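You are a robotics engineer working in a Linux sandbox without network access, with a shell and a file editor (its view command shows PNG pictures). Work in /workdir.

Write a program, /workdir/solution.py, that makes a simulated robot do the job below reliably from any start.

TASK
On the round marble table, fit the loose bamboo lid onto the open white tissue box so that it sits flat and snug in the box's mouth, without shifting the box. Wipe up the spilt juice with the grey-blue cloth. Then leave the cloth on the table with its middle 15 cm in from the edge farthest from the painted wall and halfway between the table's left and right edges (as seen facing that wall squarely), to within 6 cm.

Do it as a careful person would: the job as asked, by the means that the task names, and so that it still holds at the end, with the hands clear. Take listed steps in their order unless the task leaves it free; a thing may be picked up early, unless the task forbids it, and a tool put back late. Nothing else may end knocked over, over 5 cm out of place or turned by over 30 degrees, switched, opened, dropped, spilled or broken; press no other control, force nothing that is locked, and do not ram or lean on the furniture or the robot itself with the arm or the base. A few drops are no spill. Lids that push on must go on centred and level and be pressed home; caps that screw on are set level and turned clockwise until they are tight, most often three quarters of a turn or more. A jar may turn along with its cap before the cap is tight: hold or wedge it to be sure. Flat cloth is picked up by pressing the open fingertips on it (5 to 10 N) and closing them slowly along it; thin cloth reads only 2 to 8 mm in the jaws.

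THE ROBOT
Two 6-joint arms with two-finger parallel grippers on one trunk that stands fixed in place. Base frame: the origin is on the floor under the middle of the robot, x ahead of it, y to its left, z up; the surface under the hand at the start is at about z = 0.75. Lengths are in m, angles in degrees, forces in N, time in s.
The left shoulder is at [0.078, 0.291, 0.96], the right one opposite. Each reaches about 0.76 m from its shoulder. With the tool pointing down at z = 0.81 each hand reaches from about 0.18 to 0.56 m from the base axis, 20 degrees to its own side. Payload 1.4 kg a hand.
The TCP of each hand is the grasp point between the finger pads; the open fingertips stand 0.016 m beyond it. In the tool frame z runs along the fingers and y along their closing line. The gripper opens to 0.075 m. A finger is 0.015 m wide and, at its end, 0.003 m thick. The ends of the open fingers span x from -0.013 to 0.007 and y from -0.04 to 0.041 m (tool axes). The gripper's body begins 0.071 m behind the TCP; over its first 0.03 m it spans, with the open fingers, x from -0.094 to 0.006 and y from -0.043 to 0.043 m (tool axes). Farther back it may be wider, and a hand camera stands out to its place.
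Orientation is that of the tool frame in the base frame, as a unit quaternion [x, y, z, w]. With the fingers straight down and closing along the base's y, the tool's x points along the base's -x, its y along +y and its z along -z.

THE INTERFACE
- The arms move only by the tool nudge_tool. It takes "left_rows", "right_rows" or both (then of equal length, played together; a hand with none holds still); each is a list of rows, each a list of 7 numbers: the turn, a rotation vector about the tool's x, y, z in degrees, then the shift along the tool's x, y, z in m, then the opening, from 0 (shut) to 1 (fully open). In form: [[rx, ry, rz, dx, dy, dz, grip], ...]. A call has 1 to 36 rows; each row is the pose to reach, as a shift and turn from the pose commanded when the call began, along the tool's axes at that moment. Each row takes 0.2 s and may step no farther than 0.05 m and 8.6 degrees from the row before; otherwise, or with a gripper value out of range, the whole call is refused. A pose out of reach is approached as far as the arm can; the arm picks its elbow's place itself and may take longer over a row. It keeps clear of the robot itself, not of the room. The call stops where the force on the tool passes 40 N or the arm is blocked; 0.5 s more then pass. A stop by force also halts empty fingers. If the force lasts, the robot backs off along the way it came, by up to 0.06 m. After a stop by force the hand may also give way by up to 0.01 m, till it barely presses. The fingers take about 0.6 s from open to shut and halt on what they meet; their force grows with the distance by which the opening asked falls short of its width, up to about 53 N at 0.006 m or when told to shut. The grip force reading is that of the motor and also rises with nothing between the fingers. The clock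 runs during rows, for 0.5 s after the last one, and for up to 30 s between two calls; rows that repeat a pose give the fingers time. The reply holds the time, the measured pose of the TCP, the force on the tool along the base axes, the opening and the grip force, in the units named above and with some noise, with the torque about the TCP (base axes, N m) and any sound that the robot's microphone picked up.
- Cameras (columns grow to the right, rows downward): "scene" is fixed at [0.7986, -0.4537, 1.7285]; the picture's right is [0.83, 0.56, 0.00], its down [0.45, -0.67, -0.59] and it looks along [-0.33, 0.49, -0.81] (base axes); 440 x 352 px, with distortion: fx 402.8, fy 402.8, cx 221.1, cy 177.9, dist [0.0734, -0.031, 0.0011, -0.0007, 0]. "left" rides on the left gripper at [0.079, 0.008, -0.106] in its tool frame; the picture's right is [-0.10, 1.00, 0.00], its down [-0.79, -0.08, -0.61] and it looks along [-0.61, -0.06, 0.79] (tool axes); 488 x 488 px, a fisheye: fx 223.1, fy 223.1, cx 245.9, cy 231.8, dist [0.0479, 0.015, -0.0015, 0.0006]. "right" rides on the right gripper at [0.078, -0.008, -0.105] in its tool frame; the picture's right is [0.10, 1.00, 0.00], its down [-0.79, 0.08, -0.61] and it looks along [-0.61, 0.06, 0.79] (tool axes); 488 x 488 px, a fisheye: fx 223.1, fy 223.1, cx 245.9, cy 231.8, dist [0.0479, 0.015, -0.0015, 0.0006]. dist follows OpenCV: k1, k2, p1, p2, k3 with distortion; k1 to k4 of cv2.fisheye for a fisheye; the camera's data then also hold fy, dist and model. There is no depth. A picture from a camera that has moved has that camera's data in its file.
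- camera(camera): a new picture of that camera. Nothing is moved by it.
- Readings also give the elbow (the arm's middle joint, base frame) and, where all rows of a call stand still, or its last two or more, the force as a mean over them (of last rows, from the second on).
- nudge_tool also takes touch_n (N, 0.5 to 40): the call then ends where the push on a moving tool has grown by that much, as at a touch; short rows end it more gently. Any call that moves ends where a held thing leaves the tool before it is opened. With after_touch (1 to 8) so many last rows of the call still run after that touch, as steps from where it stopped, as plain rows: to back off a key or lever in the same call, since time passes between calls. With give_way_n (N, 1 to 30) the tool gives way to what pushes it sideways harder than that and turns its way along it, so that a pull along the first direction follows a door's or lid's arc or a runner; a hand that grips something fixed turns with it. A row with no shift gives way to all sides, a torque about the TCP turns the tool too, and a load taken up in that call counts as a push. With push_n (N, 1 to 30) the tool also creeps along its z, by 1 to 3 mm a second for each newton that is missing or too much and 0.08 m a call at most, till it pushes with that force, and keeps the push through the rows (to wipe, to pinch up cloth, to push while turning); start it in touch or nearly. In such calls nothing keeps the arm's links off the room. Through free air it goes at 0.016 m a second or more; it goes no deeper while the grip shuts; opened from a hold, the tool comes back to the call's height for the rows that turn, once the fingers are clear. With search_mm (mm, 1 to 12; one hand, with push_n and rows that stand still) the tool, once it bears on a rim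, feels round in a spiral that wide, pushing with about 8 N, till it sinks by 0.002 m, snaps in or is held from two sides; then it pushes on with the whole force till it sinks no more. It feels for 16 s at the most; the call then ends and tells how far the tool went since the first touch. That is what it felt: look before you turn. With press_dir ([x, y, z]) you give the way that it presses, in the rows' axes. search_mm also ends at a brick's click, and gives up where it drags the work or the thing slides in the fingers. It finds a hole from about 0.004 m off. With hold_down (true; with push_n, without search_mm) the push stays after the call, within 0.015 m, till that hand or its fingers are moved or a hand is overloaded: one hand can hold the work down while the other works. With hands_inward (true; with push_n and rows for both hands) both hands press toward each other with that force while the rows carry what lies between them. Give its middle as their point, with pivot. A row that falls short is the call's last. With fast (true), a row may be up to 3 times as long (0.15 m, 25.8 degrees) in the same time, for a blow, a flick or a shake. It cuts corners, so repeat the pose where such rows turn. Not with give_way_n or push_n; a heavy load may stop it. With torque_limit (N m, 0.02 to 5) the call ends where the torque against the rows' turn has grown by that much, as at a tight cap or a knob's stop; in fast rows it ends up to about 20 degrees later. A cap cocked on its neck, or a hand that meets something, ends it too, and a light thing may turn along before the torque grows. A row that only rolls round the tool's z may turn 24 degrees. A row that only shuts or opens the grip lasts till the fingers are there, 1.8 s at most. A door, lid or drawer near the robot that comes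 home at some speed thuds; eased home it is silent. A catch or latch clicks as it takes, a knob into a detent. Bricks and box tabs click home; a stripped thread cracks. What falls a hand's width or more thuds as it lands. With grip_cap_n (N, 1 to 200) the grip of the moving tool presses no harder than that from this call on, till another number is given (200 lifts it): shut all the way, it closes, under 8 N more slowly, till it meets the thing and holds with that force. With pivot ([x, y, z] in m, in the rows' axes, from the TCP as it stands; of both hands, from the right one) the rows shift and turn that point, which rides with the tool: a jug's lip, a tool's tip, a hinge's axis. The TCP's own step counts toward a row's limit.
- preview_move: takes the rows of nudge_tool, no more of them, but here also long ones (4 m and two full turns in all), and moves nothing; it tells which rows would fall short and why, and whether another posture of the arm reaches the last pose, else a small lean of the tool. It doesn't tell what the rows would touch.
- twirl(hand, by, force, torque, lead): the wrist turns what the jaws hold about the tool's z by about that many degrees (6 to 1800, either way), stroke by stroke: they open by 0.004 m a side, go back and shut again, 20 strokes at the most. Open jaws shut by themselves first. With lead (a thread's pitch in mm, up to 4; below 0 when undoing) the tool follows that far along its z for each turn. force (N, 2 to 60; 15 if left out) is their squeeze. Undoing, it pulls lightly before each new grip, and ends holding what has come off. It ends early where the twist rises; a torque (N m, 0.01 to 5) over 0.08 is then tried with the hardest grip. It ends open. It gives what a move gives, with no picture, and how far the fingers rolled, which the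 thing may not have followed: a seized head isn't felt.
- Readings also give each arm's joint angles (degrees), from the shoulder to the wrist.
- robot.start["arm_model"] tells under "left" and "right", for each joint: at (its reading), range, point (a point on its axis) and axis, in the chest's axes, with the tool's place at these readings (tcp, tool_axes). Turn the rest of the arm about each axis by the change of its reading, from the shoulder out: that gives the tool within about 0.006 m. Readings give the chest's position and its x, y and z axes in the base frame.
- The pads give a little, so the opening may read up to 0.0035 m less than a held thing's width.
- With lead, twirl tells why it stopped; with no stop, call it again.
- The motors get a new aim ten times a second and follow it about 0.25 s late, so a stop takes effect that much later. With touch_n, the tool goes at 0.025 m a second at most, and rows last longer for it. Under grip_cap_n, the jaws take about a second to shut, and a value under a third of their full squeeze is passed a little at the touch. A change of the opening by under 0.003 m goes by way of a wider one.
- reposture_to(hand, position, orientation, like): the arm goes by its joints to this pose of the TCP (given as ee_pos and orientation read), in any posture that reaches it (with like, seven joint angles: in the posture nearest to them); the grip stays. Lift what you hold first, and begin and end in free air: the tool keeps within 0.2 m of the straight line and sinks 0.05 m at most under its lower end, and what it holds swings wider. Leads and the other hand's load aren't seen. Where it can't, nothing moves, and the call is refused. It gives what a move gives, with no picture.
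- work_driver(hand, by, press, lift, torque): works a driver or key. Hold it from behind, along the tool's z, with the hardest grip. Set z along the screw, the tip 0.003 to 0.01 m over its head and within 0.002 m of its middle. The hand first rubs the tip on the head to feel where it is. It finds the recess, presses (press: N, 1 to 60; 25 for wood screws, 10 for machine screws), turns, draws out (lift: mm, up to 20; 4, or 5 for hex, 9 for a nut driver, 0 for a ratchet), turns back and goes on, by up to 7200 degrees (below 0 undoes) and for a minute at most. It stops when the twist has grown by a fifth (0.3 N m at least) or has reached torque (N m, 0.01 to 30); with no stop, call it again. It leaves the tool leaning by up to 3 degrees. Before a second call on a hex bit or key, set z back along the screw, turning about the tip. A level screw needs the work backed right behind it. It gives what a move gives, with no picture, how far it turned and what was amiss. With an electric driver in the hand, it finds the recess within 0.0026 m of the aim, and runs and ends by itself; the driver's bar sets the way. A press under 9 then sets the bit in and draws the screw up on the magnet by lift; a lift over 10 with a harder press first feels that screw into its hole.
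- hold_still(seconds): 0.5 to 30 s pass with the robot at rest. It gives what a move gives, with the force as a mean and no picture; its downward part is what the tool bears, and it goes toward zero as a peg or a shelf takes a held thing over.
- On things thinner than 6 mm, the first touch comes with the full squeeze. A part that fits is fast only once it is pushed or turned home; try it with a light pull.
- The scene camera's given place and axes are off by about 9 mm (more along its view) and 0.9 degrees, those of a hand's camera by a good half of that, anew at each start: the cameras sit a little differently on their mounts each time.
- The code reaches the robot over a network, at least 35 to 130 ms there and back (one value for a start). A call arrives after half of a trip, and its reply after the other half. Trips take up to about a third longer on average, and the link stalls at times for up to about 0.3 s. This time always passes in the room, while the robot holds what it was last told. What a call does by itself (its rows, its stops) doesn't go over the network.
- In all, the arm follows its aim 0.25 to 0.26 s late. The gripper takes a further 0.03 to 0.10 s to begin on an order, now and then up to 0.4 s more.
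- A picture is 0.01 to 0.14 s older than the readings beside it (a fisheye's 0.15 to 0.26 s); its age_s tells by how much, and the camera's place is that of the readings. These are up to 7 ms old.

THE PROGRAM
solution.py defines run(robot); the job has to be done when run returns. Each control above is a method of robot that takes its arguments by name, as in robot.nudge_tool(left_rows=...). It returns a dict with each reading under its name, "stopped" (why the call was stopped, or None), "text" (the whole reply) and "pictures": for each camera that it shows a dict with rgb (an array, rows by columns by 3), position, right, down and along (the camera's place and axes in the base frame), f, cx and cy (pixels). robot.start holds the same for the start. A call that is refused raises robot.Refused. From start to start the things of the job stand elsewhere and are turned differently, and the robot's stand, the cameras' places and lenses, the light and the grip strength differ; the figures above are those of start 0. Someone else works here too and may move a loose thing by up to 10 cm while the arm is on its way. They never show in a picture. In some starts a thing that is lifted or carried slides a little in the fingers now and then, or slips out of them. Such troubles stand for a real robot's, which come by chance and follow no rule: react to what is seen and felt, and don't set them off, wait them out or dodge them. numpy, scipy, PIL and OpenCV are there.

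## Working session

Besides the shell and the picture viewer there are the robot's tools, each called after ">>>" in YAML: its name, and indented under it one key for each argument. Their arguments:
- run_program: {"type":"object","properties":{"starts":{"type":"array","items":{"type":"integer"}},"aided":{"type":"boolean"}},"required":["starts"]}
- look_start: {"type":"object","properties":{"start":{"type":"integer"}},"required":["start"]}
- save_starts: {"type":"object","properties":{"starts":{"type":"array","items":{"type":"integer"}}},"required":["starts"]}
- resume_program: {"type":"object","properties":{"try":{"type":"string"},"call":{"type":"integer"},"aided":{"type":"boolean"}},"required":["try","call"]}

Start 0 reads:
time: 0.0
left_ee_pos: [0.2998, 0.1493, 1.0176]
left_orientation: [0.002, 1.0, 0.003, 0.003]
left_contact_force: [-0.2, 0.2, 0.7]
left_torque: [-0.02, 0.01, -0.02]
left_opening: 0.075
left_finger_force: 0.1
left_joint angles: [28.2, 11.2, 0.0, 83.6, 85.0, 90.4, 28.0]
left_elbow: [0.1232, 0.2658, 1.2186]
right_ee_pos: [0.2655, -0.0594, 1.0175]
right_orientation: [-0.002, 1.0, 0.002, -0.002]
right_contact_force: [1.0, -0.3, 0.4]
right_torque: [0.01, 0.0, -0.02]
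right_opening: 0.0751
right_finger_force: 0.0
right_joint angles: [43.9, 17.4, 0.0, 76.0, 86.7, 89.7, 43.7]
right_elbow: [0.1305, -0.2283, 1.2112]
chest position: [0.0, 0.0, 0.9601]
chest axes: [[1.0, 0.0, 0.0], [0.0, 1.0, 0.0], [0.0, 0.0, 1.0]]
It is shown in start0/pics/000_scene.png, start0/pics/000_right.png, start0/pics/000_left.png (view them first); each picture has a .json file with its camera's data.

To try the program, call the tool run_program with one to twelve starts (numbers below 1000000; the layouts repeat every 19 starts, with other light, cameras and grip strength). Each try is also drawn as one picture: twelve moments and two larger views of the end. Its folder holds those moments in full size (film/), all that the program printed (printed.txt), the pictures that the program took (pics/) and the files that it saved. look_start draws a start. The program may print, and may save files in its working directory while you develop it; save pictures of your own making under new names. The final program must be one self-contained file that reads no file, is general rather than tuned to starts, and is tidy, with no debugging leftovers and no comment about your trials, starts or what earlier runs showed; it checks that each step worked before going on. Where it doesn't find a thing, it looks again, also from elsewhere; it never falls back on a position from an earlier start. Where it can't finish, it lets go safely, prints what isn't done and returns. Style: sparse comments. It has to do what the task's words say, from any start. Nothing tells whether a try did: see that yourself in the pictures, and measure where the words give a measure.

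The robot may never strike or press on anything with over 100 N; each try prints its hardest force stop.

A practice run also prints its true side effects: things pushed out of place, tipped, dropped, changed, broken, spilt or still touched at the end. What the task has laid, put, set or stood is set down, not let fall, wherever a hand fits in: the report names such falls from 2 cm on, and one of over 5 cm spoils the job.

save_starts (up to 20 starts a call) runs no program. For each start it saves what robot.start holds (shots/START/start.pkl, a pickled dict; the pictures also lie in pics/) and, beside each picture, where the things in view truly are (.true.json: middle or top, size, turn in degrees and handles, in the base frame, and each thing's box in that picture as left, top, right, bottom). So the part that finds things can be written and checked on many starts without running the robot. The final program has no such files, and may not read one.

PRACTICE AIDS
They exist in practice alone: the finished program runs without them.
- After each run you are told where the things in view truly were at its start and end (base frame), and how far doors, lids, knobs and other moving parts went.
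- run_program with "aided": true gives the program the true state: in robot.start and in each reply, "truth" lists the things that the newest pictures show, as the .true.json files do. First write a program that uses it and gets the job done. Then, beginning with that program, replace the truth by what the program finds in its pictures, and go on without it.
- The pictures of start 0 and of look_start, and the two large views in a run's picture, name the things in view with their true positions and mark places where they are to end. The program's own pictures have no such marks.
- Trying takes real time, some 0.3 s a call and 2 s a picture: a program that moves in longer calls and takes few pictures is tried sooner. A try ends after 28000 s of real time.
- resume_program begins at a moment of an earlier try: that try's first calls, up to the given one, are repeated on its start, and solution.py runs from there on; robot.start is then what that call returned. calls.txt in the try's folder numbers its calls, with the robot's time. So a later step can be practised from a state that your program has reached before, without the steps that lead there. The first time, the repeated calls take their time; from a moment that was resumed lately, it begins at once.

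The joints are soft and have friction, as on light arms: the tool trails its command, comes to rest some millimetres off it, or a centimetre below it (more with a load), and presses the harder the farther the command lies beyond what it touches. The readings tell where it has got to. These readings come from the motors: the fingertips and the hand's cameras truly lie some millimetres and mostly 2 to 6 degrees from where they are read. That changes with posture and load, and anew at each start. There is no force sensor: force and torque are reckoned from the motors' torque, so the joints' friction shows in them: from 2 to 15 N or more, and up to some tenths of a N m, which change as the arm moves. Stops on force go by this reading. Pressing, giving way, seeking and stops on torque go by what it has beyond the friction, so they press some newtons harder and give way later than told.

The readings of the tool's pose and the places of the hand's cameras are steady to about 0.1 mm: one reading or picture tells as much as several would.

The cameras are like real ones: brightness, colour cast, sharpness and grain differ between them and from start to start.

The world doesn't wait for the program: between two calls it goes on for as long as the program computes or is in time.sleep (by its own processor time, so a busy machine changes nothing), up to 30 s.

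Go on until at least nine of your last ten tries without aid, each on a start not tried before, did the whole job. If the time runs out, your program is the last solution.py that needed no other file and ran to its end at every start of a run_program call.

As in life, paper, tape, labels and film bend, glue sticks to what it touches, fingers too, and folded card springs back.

```bash
cd /workdir; ls -laR . | head -50; cat start0/pics/*.json; nproc; free -g; python3 -V; python3 -c "import cv2, scipy, numpy; print(cv2.__version__, scipy.__version__, numpy.__version__)"; pip list 2>/dev/null
```

```text
.:
total 16
drwxr-xr-x  4 agent agent 4096 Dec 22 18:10 .
drwxr-xr-x 22 root  root  4096 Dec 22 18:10 ..
drwxr-xr-x  2 agent agent 4096 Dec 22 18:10 pics
drwxr-xr-x  3 agent agent 4096 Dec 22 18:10 start0

./pics:
total 8
drwxr-xr-x 2 agent agent 4096 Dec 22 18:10 .
drwxr-xr-x 4 agent agent 4096 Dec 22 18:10 ..

./start0:
total 12
drwxr-xr-x 3 agent agent 4096 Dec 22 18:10 .
drwxr-xr-x 4 agent agent 4096 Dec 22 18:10 ..
drwxr-xr-x 2 agent agent 4096 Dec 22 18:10 pics

./start0/pics:
total 772
drwxr-xr-x 2 agent agent   4096 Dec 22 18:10 .
drwxr-xr-x 3 agent agent   4096 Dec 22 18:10 ..
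-rw-r--r-- 1 agent agent    274 Jan  1  1970 000_left.json
-rw-r--r-- 1 agent agent 271224 Jan  1  1970 000_left.png
-rw-r--r-- 1 agent agent    273 Jan  1  1970 000_right.json
-rw-r--r-- 1 agent agent 291475 Jan  1  1970 000_right.png
-rw-r--r-- 1 agent agent    273 Jan  1  1970 000_scene.json
-rw-r--r-- 1 agent agent 199819 Jan  1  1970 000_scene.png
{"position": [0.2202, 0.1561, 1.1234], "right": [0.1011, 0.9949, 0.0048], "down": [0.7825, -0.0825, 0.6171], "along": [0.6143, -0.0587, -0.7869], "f": 223.1, "cx": 245.9, "cy": 231.8, "fy": 223.1, "dist": [0.0479, 0.015, -0.0015, 0.0006], "model": "fisheye", "age_s": 0.192}{"position": [0.1871, -0.0678, 1.1235], "right": [-0.1004, 0.995, 0.0028], "down": [0.7897, 0.0779, 0.6085], "along": [0.6053, 0.0634, -0.7935], "f": 223.1, "cx": 245.9, "cy": 231.8, "fy": 223.1, "dist": [0.0479, 0.015, -0.0015, 0.0006], "model": "fisheye", "age_s": 0.208}{"position": [0.7986, -0.4537, 1.7285], "right": [0.8307, 0.5568, 0.0], "down": [0.451, -0.6728, -0.5865], "along": [-0.3265, 0.4872, -0.81], "f": 402.8, "cx": 221.1, "cy": 177.9, "fy": 402.8, "dist": [0.0734, -0.031, 0.0011, -0.0007, 0], "model": "radial", "age_s": 0.106}2
               total        used        free      shared  buff/cache   available
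Mem:               3           0           3           0           0           3
Swap:              0           0           0
Python 3.13.15
4.12.0 1.16.1 2.3.5
```

View /workdir/start0/pics/000_scene.png

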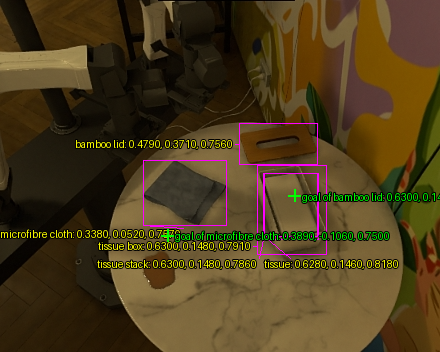

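View /workdir/start0/pics/000_right.png

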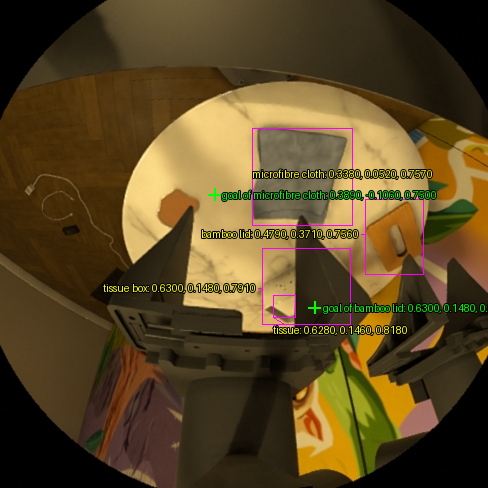

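View /workdir/start0/pics/000_left.png

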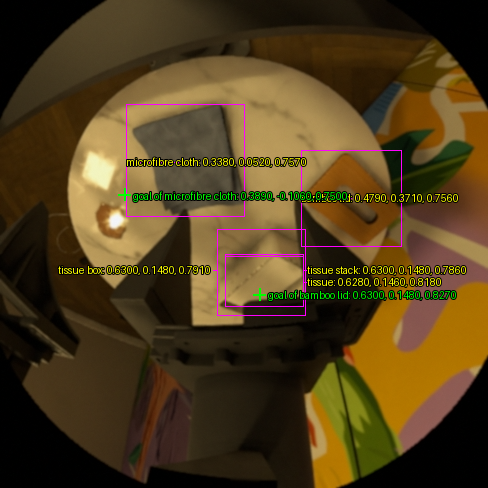

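>>> save_starts:
  starts: [0,1,2,3,4,5,6,7,8,9,10,11,12,13,14,15,16,17,18]

```text
shots/0: start.pkl, pics/000_scene.true.json, pics/000_right.true.json, pics/000_left.true.json
shots/1: start.pkl, pics/000_scene.true.json, pics/000_right.true.json, pics/000_left.true.json
shots/2: start.pkl, pics/000_scene.true.json, pics/000_right.true.json, pics/000_left.true.json
shots/3: start.pkl, pics/000_scene.true.json, pics/000_right.true.json, pics/000_left.true.json
shots/4: start.pkl, pics/000_scene.true.json, pics/000_right.true.json, pics/000_left.true.json
shots/5: start.pkl, pics/000_scene.true.json, pics/000_right.true.json, pics/000_left.true.json
shots/6: start.pkl, pics/000_scene.true.json, pics/000_right.true.json, pics/000_left.true.json
shots/7: start.pkl, pics/000_scene.true.json, pics/000_right.true.json, pics/000_left.true.json
shots/8: start.pkl, pics/000_scene.true.json, pics/000_right.true.json, pics/000_left.true.json
shots/9: start.pkl, pics/000_scene.true.json, pics/000_right.true.json, pics/000_left.true.json
shots/10: start.pkl, pics/000_scene.true.json, pics/000_right.true.json, pics/000_left.true.json
shots/11: start.pkl, pics/000_scene.true.json, pics/000_right.true.json, pics/000_left.true.json
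shots/12: start.pkl, pics/000_scene.true.json, pics/000_right.true.json, pics/000_left.true.json
shots/13: start.pkl, pics/000_scene.true.json, pics/000_right.true.json, pics/000_left.true.json
shots/14: start.pkl, pics/000_scene.true.json, pics/000_right.true.json, pics/000_left.true.json
shots/15: start.pkl, pics/000_scene.true.json, pics/000_right.true.json, pics/000_left.true.json
shots/16: start.pkl, pics/000_scene.true.json, pics/000_right.true.json, pics/000_left.true.json
shots/17: start.pkl, pics/000_scene.true.json, pics/000_right.true.json, pics/000_left.true.json
shots/18: start.pkl, pics/000_scene.true.json, pics/000_right.true.json, pics/000_left.true.json
```

```bash
cd /workdir; ls -R shots/0; cat shots/0/pics/000_scene.true.json; echo; python3 -c "
import pickle
s=pickle.load(open('shots/0/start.pkl','rb'))
for k,v in s.items():
    if k=='pictures':
        for c,p in v.items(): print(c,{a:(b if a!='rgb' else b.shape) for a,b in p.items()})
    else: print(k,repr(v))
"
```

```text
shots/0:
pics
start.pkl

shots/0/pics:
000_left.json
000_left.png
000_left.true.json
000_right.json
000_right.png
000_right.true.json
000_scene.json
000_scene.png
000_scene.true.json
{"time_s": 0.0, "things": [{"name": "bamboo lid", "centre": [0.479, 0.371, 0.756], "size": [0.226, 0.126, 0.013], "yaw": 46.0, "tilt": 0, "foot_top_z": [0.75, 0.763], "box": [239, 123, 317, 164]}, {"name": "mouth", "top": [0.63, 0.148, 0.827], "size": [0.228, 0.128], "yaw": -45.0}, {"name": "microfibre cloth", "centre": [0.338, 0.052, 0.757], "corners": [[0.436, 0.131, 0.757], [0.25, 0.126, 0.757], [0.253, -0.029, 0.763], [0.443, -0.016, 0.753]], "top_z": 0.778, "own_corners": [[0.42, -0.021, 0.772], [0.443, -0.016, 0.753], [0.441, -0.018, 0.757], [0.416, -0.021, 0.757]], "lies_open": 0.26, "box":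 [143, 160, 226, 225]}, {"name": "round marble table", "top": [0.568, 0.073, 0.75], "size": [0.55, 0.55], "yaw": -45.0}, {"name": "tissue", "centre": [0.628, 0.146, 0.818], "corners": [[0.728, 0.115, 0.818], [0.595, 0.246, 0.818], [0.532, 0.182, 0.818], [0.665, 0.051, 0.818]], "top_z": 0.819, "own_corners": [[0.532, 0.182, 0.818], [0.665, 0.051, 0.818], [0.665, 0.051, 0.819], [0.532, 0.182, 0.819]], "lies_open": 0.55, "box": [264, 173, 317, 236]}, {"name": "tissue stack", "centre": [0.63, 0.148, 0.786], "size": [0.191, 0.095, 0.064], "yaw": -45.0, "tilt": 0, "foot_top_z": [0.754, 0.818], "box": [263, 173, 318, 239]}, {"name": "tissue box", "centre": [0.63, 0.148, 0.791], "size": [0.222, 0.123, 0.082], "yaw": -45.0, "tilt": 0, "foot_top_z": [0.75, 0.832], "box": [257, 165, 326, 254]}]}
stopped None
text 'time: 0.0\nleft_ee_pos: [0.2998, 0.1493, 1.0176]\nleft_orientation: [0.002, 1.0, 0.003, 0.003]\nleft_contact_force: [-0.2, 0.2, 0.7]\nleft_torque: [-0.02, 0.01, -0.02]\nleft_opening: 0.075\nleft_finger_force: 0.1\nleft_joint angles: [28.2, 11.2, 0.0, 83.6, 85.0, 90.4, 28.0]\nleft_elbow: [0.1232, 0.2658, 1.2186]\nright_ee_pos: [0.2655, -0.0594, 1.0175]\nright_orientation: [-0.002, 1.0, 0.002, -0.002]\nright_contact_force: [1.0, -0.3, 0.4]\nright_torque: [0.01, 0.0, -0.02]\nright_opening: 0.0751\nright_finger_force: 0.0\nright_joint angles: [43.9, 17.4, 0.0, 76.0, 86.7, 89.7, 43.7]\nright_elbow: [0.1305, -0.2283, 1.2112]\nchest position: [0.0, 0.0, 0.9601]\nchest axes: [[1.0, 0.0, 0.0], [0.0, 1.0, 0.0], [0.0, 0.0, 1.0]]'
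time 0.0
left_ee_pos [0.2998, 0.1493, 1.0176]
left_orientation [0.002, 1.0, 0.003, 0.003]
left_contact_force [-0.2, 0.2, 0.7]
left_torque [-0.02, 0.01, -0.02]
left_opening 0.075
left_finger_force 0.1
left_joint angles [28.2, 11.2, 0.0, 83.6, 85.0, 90.4, 28.0]
left_elbow [0.1232, 0.2658, 1.2186]
right_ee_pos [0.2655, -0.0594, 1.0175]
right_orientation [-0.002, 1.0, 0.002, -0.002]
right_contact_force [1.0, -0.3, 0.4]
right_torque [0.01, 0.0, -0.02]
right_opening 0.0751
right_finger_force 0.0
right_joint angles [43.9, 17.4, 0.0, 76.0, 86.7, 89.7, 43.7]
right_elbow [0.1305, -0.2283, 1.2112]
chest position [0.0, 0.0, 0.9601]
chest axes [[1.0, 0.0, 0.0], [0.0, 1.0, 0.0], [0.0, 0.0, 1.0]]
scene {'position': array([ 0.7986, -0.4537,  1.7285]), 'right': array([0.8307, 0.5568, 0.    ]), 'down': array([ 0.451 , -0.6728, -0.5865]), 'along': array([-0.3265,  0.4872, -0.81  ]), 'f': 402.8, 'cx': 221.1, 'cy': 177.9, 'fy': 402.8, 'dist': array([ 0.0734, -0.031 ,  0.0011, -0.0007,  0.    ]), 'model': 'radial', 'age_s': 0.106, 'rgb': (352, 440, 3)}
right {'position': array([ 0.1871, -0.0678,  1.1235]), 'right': array([-0.1004,  0.995 ,  0.0028]), 'down': array([0.7897, 0.0779, 0.6085]), 'along': array([ 0.6053,  0.0634, -0.7935]), 'f': 223.1, 'cx': 245.9, 'cy': 231.8, 'fy': 223.1, 'dist': array([ 0.0479,  0.015 , -0.0015,  0.0006]), 'model': 'fisheye', 'age_s': 0.208, 'rgb': (488, 488, 3)}
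left {'position': array([0.2202, 0.1561, 1.1234]), 'right': array([0.1011, 0.9949, 0.0048]), 'down': array([ 0.7825, -0.0825,  0.6171]), 'along': array([ 0.6143, -0.0587, -0.7869]), 'f': 223.1, 'cx': 245.9, 'cy': 231.8, 'fy': 223.1, 'dist': array([ 0.0479,  0.015 , -0.0015,  0.0006]), 'model': 'fisheye', 'age_s': 0.192, 'rgb': (488, 488, 3)}
arm_model {'left': {'at': [28.22, 11.18, 0.0, 83.63, 84.97, 90.45, 28.01], 'range': [[-148.0, 173.0], [-88.0, 118.0], [0.0, 0.0], [2.0, 175.0], [-88.0, 88.0], [2.0, 178.0], [-118.0, 118.0]], 'point': [[0.06, 0.3, -0.0409], [0.0776, 0.2905, 0.0], [0.0776, 0.2905, 0.0], [0.1227, 0.2663, 0.259], [0.3423, 0.1485, 0.2982], [0.3773, 0.1297, 0.2244], [0.3428, 0.1485, 0.1889]], 'axis': [[0.0, 0.0, -1.0], [0.4729, 0.8811, 0.0], [0.0, 0.0, 0.0], [0.4729, 0.8811, 0.0], [0.4729, 0.8811, 0.0], [0.8811, -0.4729, 0.0038], [-0.007, -0.0051, 1.0]], 'slides': [False, False, False, False, False, False, False], 'tcp': [0.2997, 0.1494, 0.0576], 'tool_axes': [[-1.0, 0.0037, -0.007], [0.0036, 1.0, 0.0051], [0.007, 0.0051, -1.0]]}, 'right': {'at': [43.85, 17.37, 0.0, 75.97, 86.7, 89.69, 43.7], 'range': [[-148.0, 173.0], [-88.0, 118.0], [0.0, 0.0], [2.0, 175.0], [-88.0, 88.0], [2.0, 178.0], [-118.0, 118.0]], 'point': [[0.06, -0.3, -0.0409], [0.0744, -0.2861, 0.0], [0.0744, -0.2861, 0.0], [0.1313, -0.2315, 0.252], [0.3102, -0.0596, 0.2976], [0.3386, -0.0323, 0.2235], [0.31, -0.0596, 0.1883]], 'axis': [[0.0, 0.0, 1.0], [-0.6928, 0.7211, 0.0], [0.0, 0.0, 0.0], [-0.6928, 0.7211, 0.0], [-0.6928, 0.7211, 0.0], [-0.7211, -0.6928, 0.0008], [-0.0044, 0.0034, -1.0]], 'slides': [False, False, False, False, False, False, False], 'tcp': [0.2654, -0.0593, 0.0574], 'tool_axes': [[-1.0, -0.0027, 0.0044], [-0.0027, 1.0, 0.0034], [-0.0044, 0.0034, -1.0]]}}
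```

```bash
cd /workdir; mkdir -p tmp; cat > tmp/mont.py <<'E'
import pickle,numpy as np,cv2
ims=[]
for i in range(19):
    s=pickle.load(open(f'shots/{i}/start.pkl','rb'))
    im=s['pictures']['scene']['rgb'].copy()
    cv2.putText(im,str(i),(5,20),0,0.7,(255,0,0),2)
    ims.append(im)
ims.append(ims[0]*0)
print([i.shape for i in ims])
for k,(a,b) in enumerate([(0,12),(12,20)]):
    r=[np.hstack(ims[j:j+4]) for j in range(a,b,4)]
    cv2.imwrite(f'tmp/m{k}.png',np.vstack(r)[:,:,::-1])
E
python3 tmp/mont.py
```

```text
[(352, 440, 3), (352, 440, 3), (352, 440, 3), (352, 440, 3), (352, 440, 3), (352, 440, 3), (352, 440, 3), (352, 440, 3), (352, 440, 3), (352, 440, 3), (352, 440, 3), (352, 440, 3), (352, 440, 3), (352, 440, 3), (352, 440, 3), (352, 440, 3), (352, 440, 3), (352, 440, 3), (352, 440, 3), (352, 440, 3)]
```

View /workdir/tmp/m0.png

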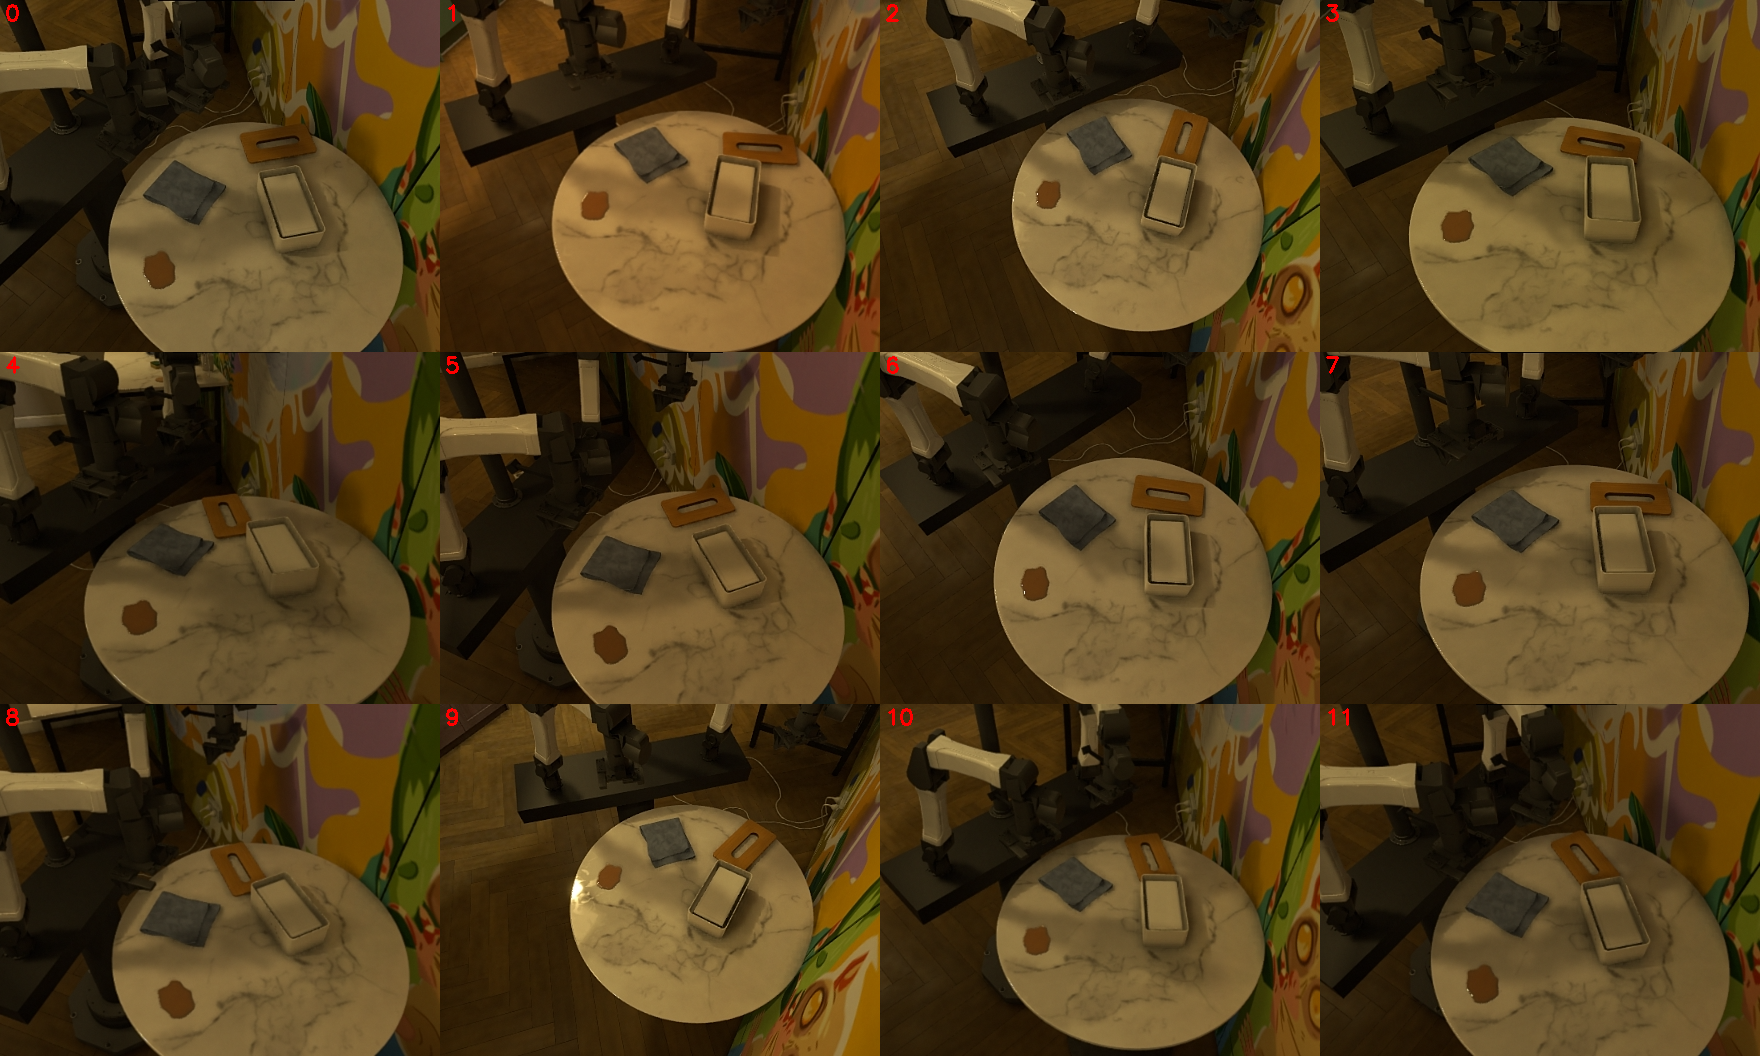

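View /workdir/tmp/m1.png

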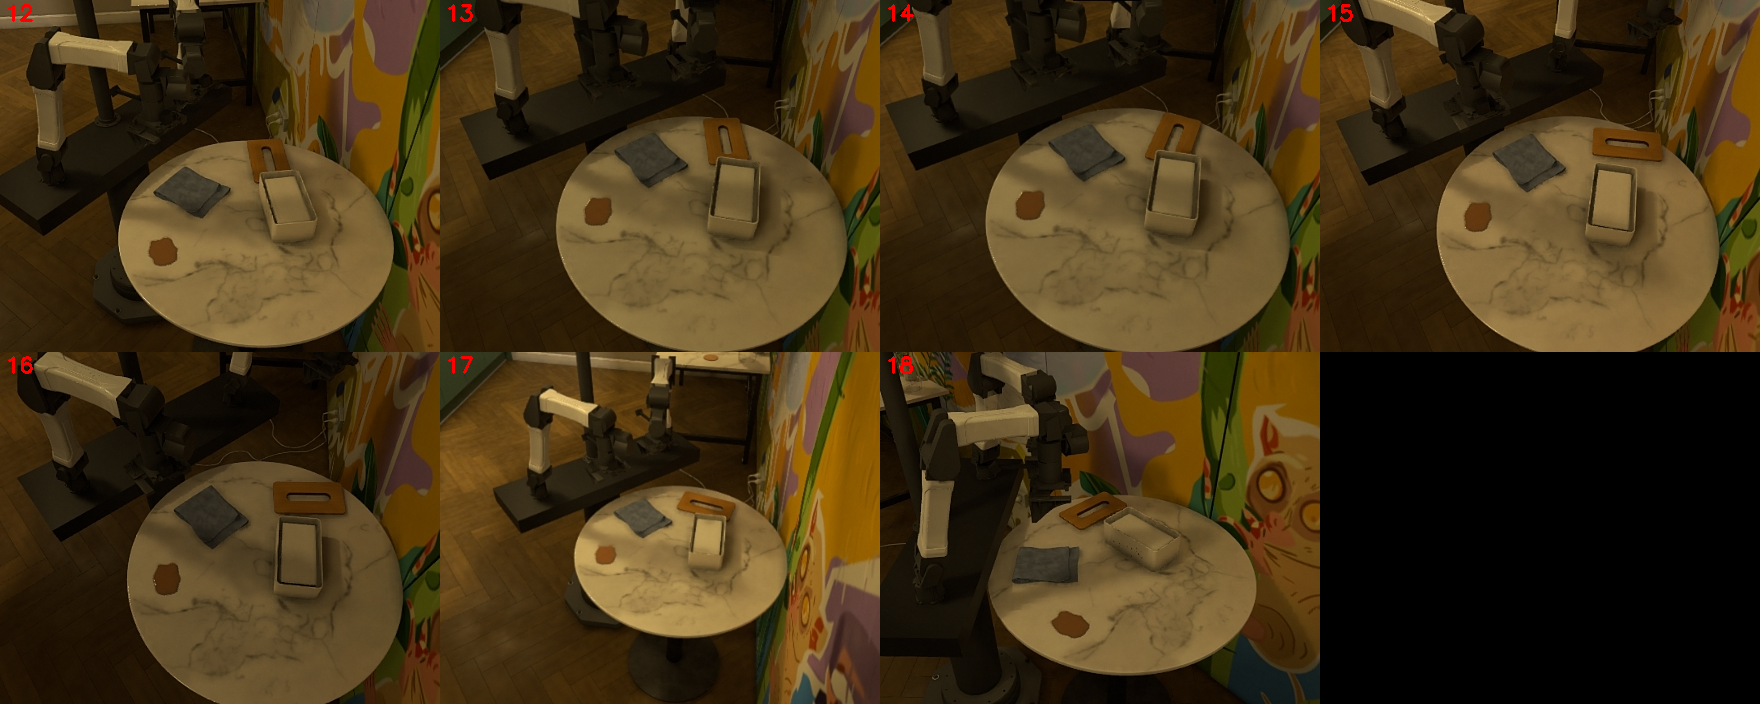

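```bash
cd /workdir; cat > tmp/tr.py <<'E'
import pickle,json,numpy as np
for i in range(19):
    s=pickle.load(open(f'shots/{i}/start.pkl','rb'))
    T={}
    for c in ['scene','left','right']:
        for t in json.load(open(f'shots/{i}/pics/000_{c}.true.json'))['things']: T[t['name']]=t
    g=lambda n,k: T[n][k] if n in T else None
    print(i,'tab',g('round marble table','top'),g('round marble table','size'),g('round marble table','yaw'),'| box',g('tissue box','centre'),g('tissue box','yaw'),g('tissue box','size'),'| lid',g('bamboo lid','centre'),g('bamboo lid','yaw'),g('bamboo lid','size'),'| cl',g('microfibre cloth','centre'),g('microfibre cloth','top_z'), set(T)-{'round marble table','tissue box','bamboo lid','microfibre cloth','tissue','tissue stack','mouth'})
    print('    ',s['left_ee_pos'],s['right_ee_pos'],s['pictures']['scene']['position'],s['pictures']['scene']['f'], g('mouth','size'))
E
python3 tmp/tr.py
```

```text
0 tab [0.568, 0.073, 0.75] [0.55, 0.55] -45.0 | box [0.63, 0.148, 0.791] -45.0 [0.222, 0.123, 0.082] | lid [0.479, 0.371, 0.756] 46.0 [0.226, 0.126, 0.013] | cl [0.338, 0.052, 0.757] 0.778 set()
     [0.2998, 0.1493, 1.0176] [0.2655, -0.0594, 1.0175] [ 0.7986 -0.4537  1.7285] 402.8 [0.228, 0.128]
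1 tab [0.568, 0.073, 0.75] [0.55, 0.55] -45.0 | box None None None | lid [0.501, 0.359, 0.756] 54.0 [0.226, 0.126, 0.013] | cl [0.338, 0.052, 0.757] 0.778 set()
     [0.2425, 0.4851, 1.0174] [0.2607, -0.0824, 1.0171] [ 1.0749 -0.3349  1.6051] 373.1 [0.228, 0.128]
2 tab [0.533, 0.038, 0.75] [0.55, 0.55] -45.0 | box None None None | lid [0.422, 0.291, 0.756] 132.0 [0.226, 0.126, 0.013] | cl [0.303, 0.016, 0.757] 0.778 set()
     [0.2581, 0.472, 1.0164] [0.2564, -0.0932, 1.0174] [ 0.8923 -0.2711  1.7697] 345.9 [0.228, 0.128]
3 tab [0.533, -0.033, 0.75] [0.55, 0.55] -45.0 | box [0.595, 0.043, 0.791] -45.0 [0.222, 0.123, 0.082] | lid [0.409, 0.209, 0.756] 35.0 [0.226, 0.126, 0.013] | cl [0.303, -0.054, 0.757] 0.778 set()
     [0.265, 0.053, 1.0181] [0.2832, -0.1745, 1.0171] [ 1.0173 -0.5417  1.5427] 408.3 [0.228, 0.128]
4 tab [0.533, -0.033, 0.75] [0.55, 0.55] -45.0 | box [0.595, 0.043, 0.791] -45.0 [0.222, 0.123, 0.082] | lid [0.353, 0.174, 0.756] -44.0 [0.226, 0.126, 0.013] | cl [0.303, -0.054, 0.757] 0.778 set()
     [0.2668, 0.0633, 1.0178] [0.3092, -0.2436, 1.0175] [ 0.8995 -0.7151  1.4663] 391.7 [0.228, 0.128]
5 tab [0.568, 0.003, 0.75] [0.55, 0.55] -45.0 | box None None None | lid [0.464, 0.3, 0.756] 44.0 [0.226, 0.126, 0.013] | cl [0.338, -0.019, 0.757] 0.778 set()
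     [0.2662, 0.456, 1.0165] [0.25, -0.1109, 1.0179] [ 0.7427 -0.6073  1.6808] 394.1 [0.228, 0.128]
6 tab [0.603, -0.033, 0.75] [0.55, 0.55] -45.0 | box None None None | lid [0.513, 0.217, 0.756] -142.0 [0.226, 0.126, 0.013] | cl [0.373, -0.054, 0.757] 0.778 set()
     [0.2788, 0.4376, 1.016] [0.2742, -0.1897, 1.0175] [ 0.9085 -0.4164  1.7626] 377.0 [0.228, 0.128]
7 tab [0.533, 0.038, 0.75] [0.55, 0.55] -45.0 | box None None None | lid [0.479, 0.31, 0.756] 42.0 [0.226, 0.126, 0.013] | cl [0.303, 0.016, 0.757] 0.778 set()
     [0.2559, 0.4728, 1.0156] [0.2574, -0.093, 1.0182] [ 0.9486 -0.5001  1.5909] 419.2 [0.228, 0.128]
8 tab [0.568, 0.003, 0.75] [0.55, 0.55] -45.0 | box None None None | lid [0.435, 0.236, 0.756] -49.0 [0.226, 0.126, 0.013] | cl [0.338, -0.019, 0.757] 0.778 set()
     [0.2711, 0.4509, 1.0167] [0.3011, -0.1375, 1.0173] [ 0.7123 -0.65    1.652 ] 393.2 [0.228, 0.128]
9 tab [0.568, 0.073, 0.75] [0.55, 0.55] -45.0 | box None None None | lid [0.436, 0.321, 0.756] 122.0 [0.226, 0.126, 0.013] | cl [0.338, 0.052, 0.757] 0.778 set()
     [0.2447, 0.4844, 1.0156] [0.2626, -0.0706, 1.0182] [ 1.0418 -0.143   1.7229] 328.7 [0.228, 0.128]
10 tab [0.533, 0.038, 0.75] [0.55, 0.55] -45.0 | box [0.595, 0.113, 0.791] -45.0 [0.222, 0.123, 0.082] | lid [0.39, 0.285, 0.756] -31.0 [0.226, 0.126, 0.013] | cl [0.303, 0.016, 0.757] 0.778 set()
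     [0.2962, 0.1525, 1.0179] [0.3011, -0.1519, 1.0206] [ 1.1191 -0.6501  1.8685] 468.6 [0.228, 0.128]
11 tab [0.533, 0.038, 0.75] [0.55, 0.55] -45.0 | box [0.595, 0.113, 0.791] -45.0 [0.222, 0.123, 0.082] | lid [0.411, 0.286, 0.756] -28.0 [0.226, 0.126, 0.013] | cl [0.303, 0.016, 0.757] 0.778 set()
     [0.3051, 0.1348, 1.0183] [0.254, -0.0996, 1.0171] [ 0.7688 -0.4901  1.7191] 405.7 [0.228, 0.128]
12 tab [0.568, 0.003, 0.75] [0.55, 0.55] -45.0 | box [0.63, 0.078, 0.791] -45.0 [0.222, 0.123, 0.082] | lid [0.45, 0.26, 0.756] 133.0 [0.226, 0.126, 0.013] | cl [0.338, -0.019, 0.757] 0.778 set()
     [0.264, 0.0737, 1.0177] [0.3038, -0.1372, 1.0176] [ 1.1006 -0.8254  1.7835] 468.6 [0.228, 0.128]
13 tab [0.533, 0.038, 0.75] [0.55, 0.55] -45.0 | box [0.595, 0.113, 0.791] -45.0 [0.222, 0.123, 0.082] | lid [0.372, 0.269, 0.756] 148.0 [0.226, 0.126, 0.013] | cl [0.303, 0.016, 0.757] 0.778 set()
     [0.3005, 0.1427, 1.0183] [0.2601, -0.085, 1.0177] [ 1.0433 -0.4061  1.5796] 370.5 [0.228, 0.128]
14 tab [0.533, 0.038, 0.75] [0.55, 0.55] -45.0 | box [0.595, 0.113, 0.791] -45.0 [0.222, 0.123, 0.082] | lid [0.409, 0.278, 0.756] 126.0 [0.226, 0.126, 0.013] | cl [0.303, 0.016, 0.757] 0.778 set()
     [0.2946, 0.1591, 1.018] [0.2604, -0.0836, 1.0179] [ 1.0425 -0.4061  1.5826] 382.2 [0.228, 0.128]
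15 tab [0.533, 0.038, 0.75] [0.55, 0.55] -45.0 | box None None None | lid [0.425, 0.332, 0.756] 49.0 [0.226, 0.126, 0.013] | cl [0.303, 0.016, 0.757] 0.778 set()
     [0.2543, 0.475, 1.0166] [0.3023, -0.1378, 1.0181] [ 0.9807 -0.3827  1.65  ] 364.5 [0.228, 0.128]
16 tab [0.568, 0.003, 0.75] [0.55, 0.55] -45.0 | box None None None | lid [0.487, 0.274, 0.756] 50.0 [0.226, 0.126, 0.013] | cl [0.338, -0.019, 0.757] 0.778 set()
     [0.2683, 0.4529, 1.0166] [0.2938, -0.1559, 1.0181] [ 0.8962 -0.383   1.7513] 372.9 [0.228, 0.128]
17 tab [0.533, 0.038, 0.75] [0.55, 0.55] -45.0 | box [0.595, 0.113, 0.791] -45.0 [0.222, 0.123, 0.082] | lid [0.4, 0.277, 0.756] 33.0 [0.226, 0.126, 0.013] | cl [0.303, 0.016, 0.757] 0.778 set()
     [0.257, 0.0921, 1.0178] [0.2986, -0.1453, 1.0176] [ 1.5207 -0.8071  2.0041] 468.6 [0.228, 0.128]
18 tab [0.533, -0.033, 0.75] [0.55, 0.55] -45.0 | box [0.595, 0.043, 0.791] -45.0 [0.222, 0.123, 0.082] | lid [0.436, 0.248, 0.756] 44.0 [0.226, 0.126, 0.013] | cl [0.303, -0.054, 0.757] 0.778 set()
     [0.2619, 0.0747, 1.0184] [0.3039, -0.1371, 1.0182] [ 0.5051 -1.1442  1.6917] 468.6 [0.228, 0.128]
```

```bash
cd /workdir; cat > tmp/z.py <<'E'
import pickle,numpy as np,cv2,json
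out=[]
for i in [0,4,7,18]:
    s=pickle.load(open(f'shots/{i}/start.pkl','rb'))
    im=s['pictures']['scene']['rgb']
    T={t['name']:t for t in json.load(open(f'shots/{i}/pics/000_scene.true.json'))['things']}
    l,t,r,b=T['bamboo lid']['box']
    cx,cy=(l+r)//2+5,(t+b)//2+40
    c=im[cy-80:cy+80,cx-80:cx+80]
    c=(255*(c/255.)**0.65).astype(np.uint8)
    out.append(cv2.resize(c,None,fx=4,fy=4,interpolation=cv2.INTER_CUBIC))
cv2.imwrite('tmp/z.png',np.vstack([np.hstack(out[:2]),np.hstack(out[2:])])[:,:,::-1])
out=[]
for i in [1,3,4,6,12,18]:
    s=pickle.load(open(f'shots/{i}/start.pkl','rb'))
    out.append(np.vstack([s['pictures']['left']['rgb'],s['pictures']['right']['rgb']]))
cv2.imwrite('tmp/z2.png',np.hstack(out[:4])[:,:,::-1])
E
python3 tmp/z.py
```

```text
(no output)
```

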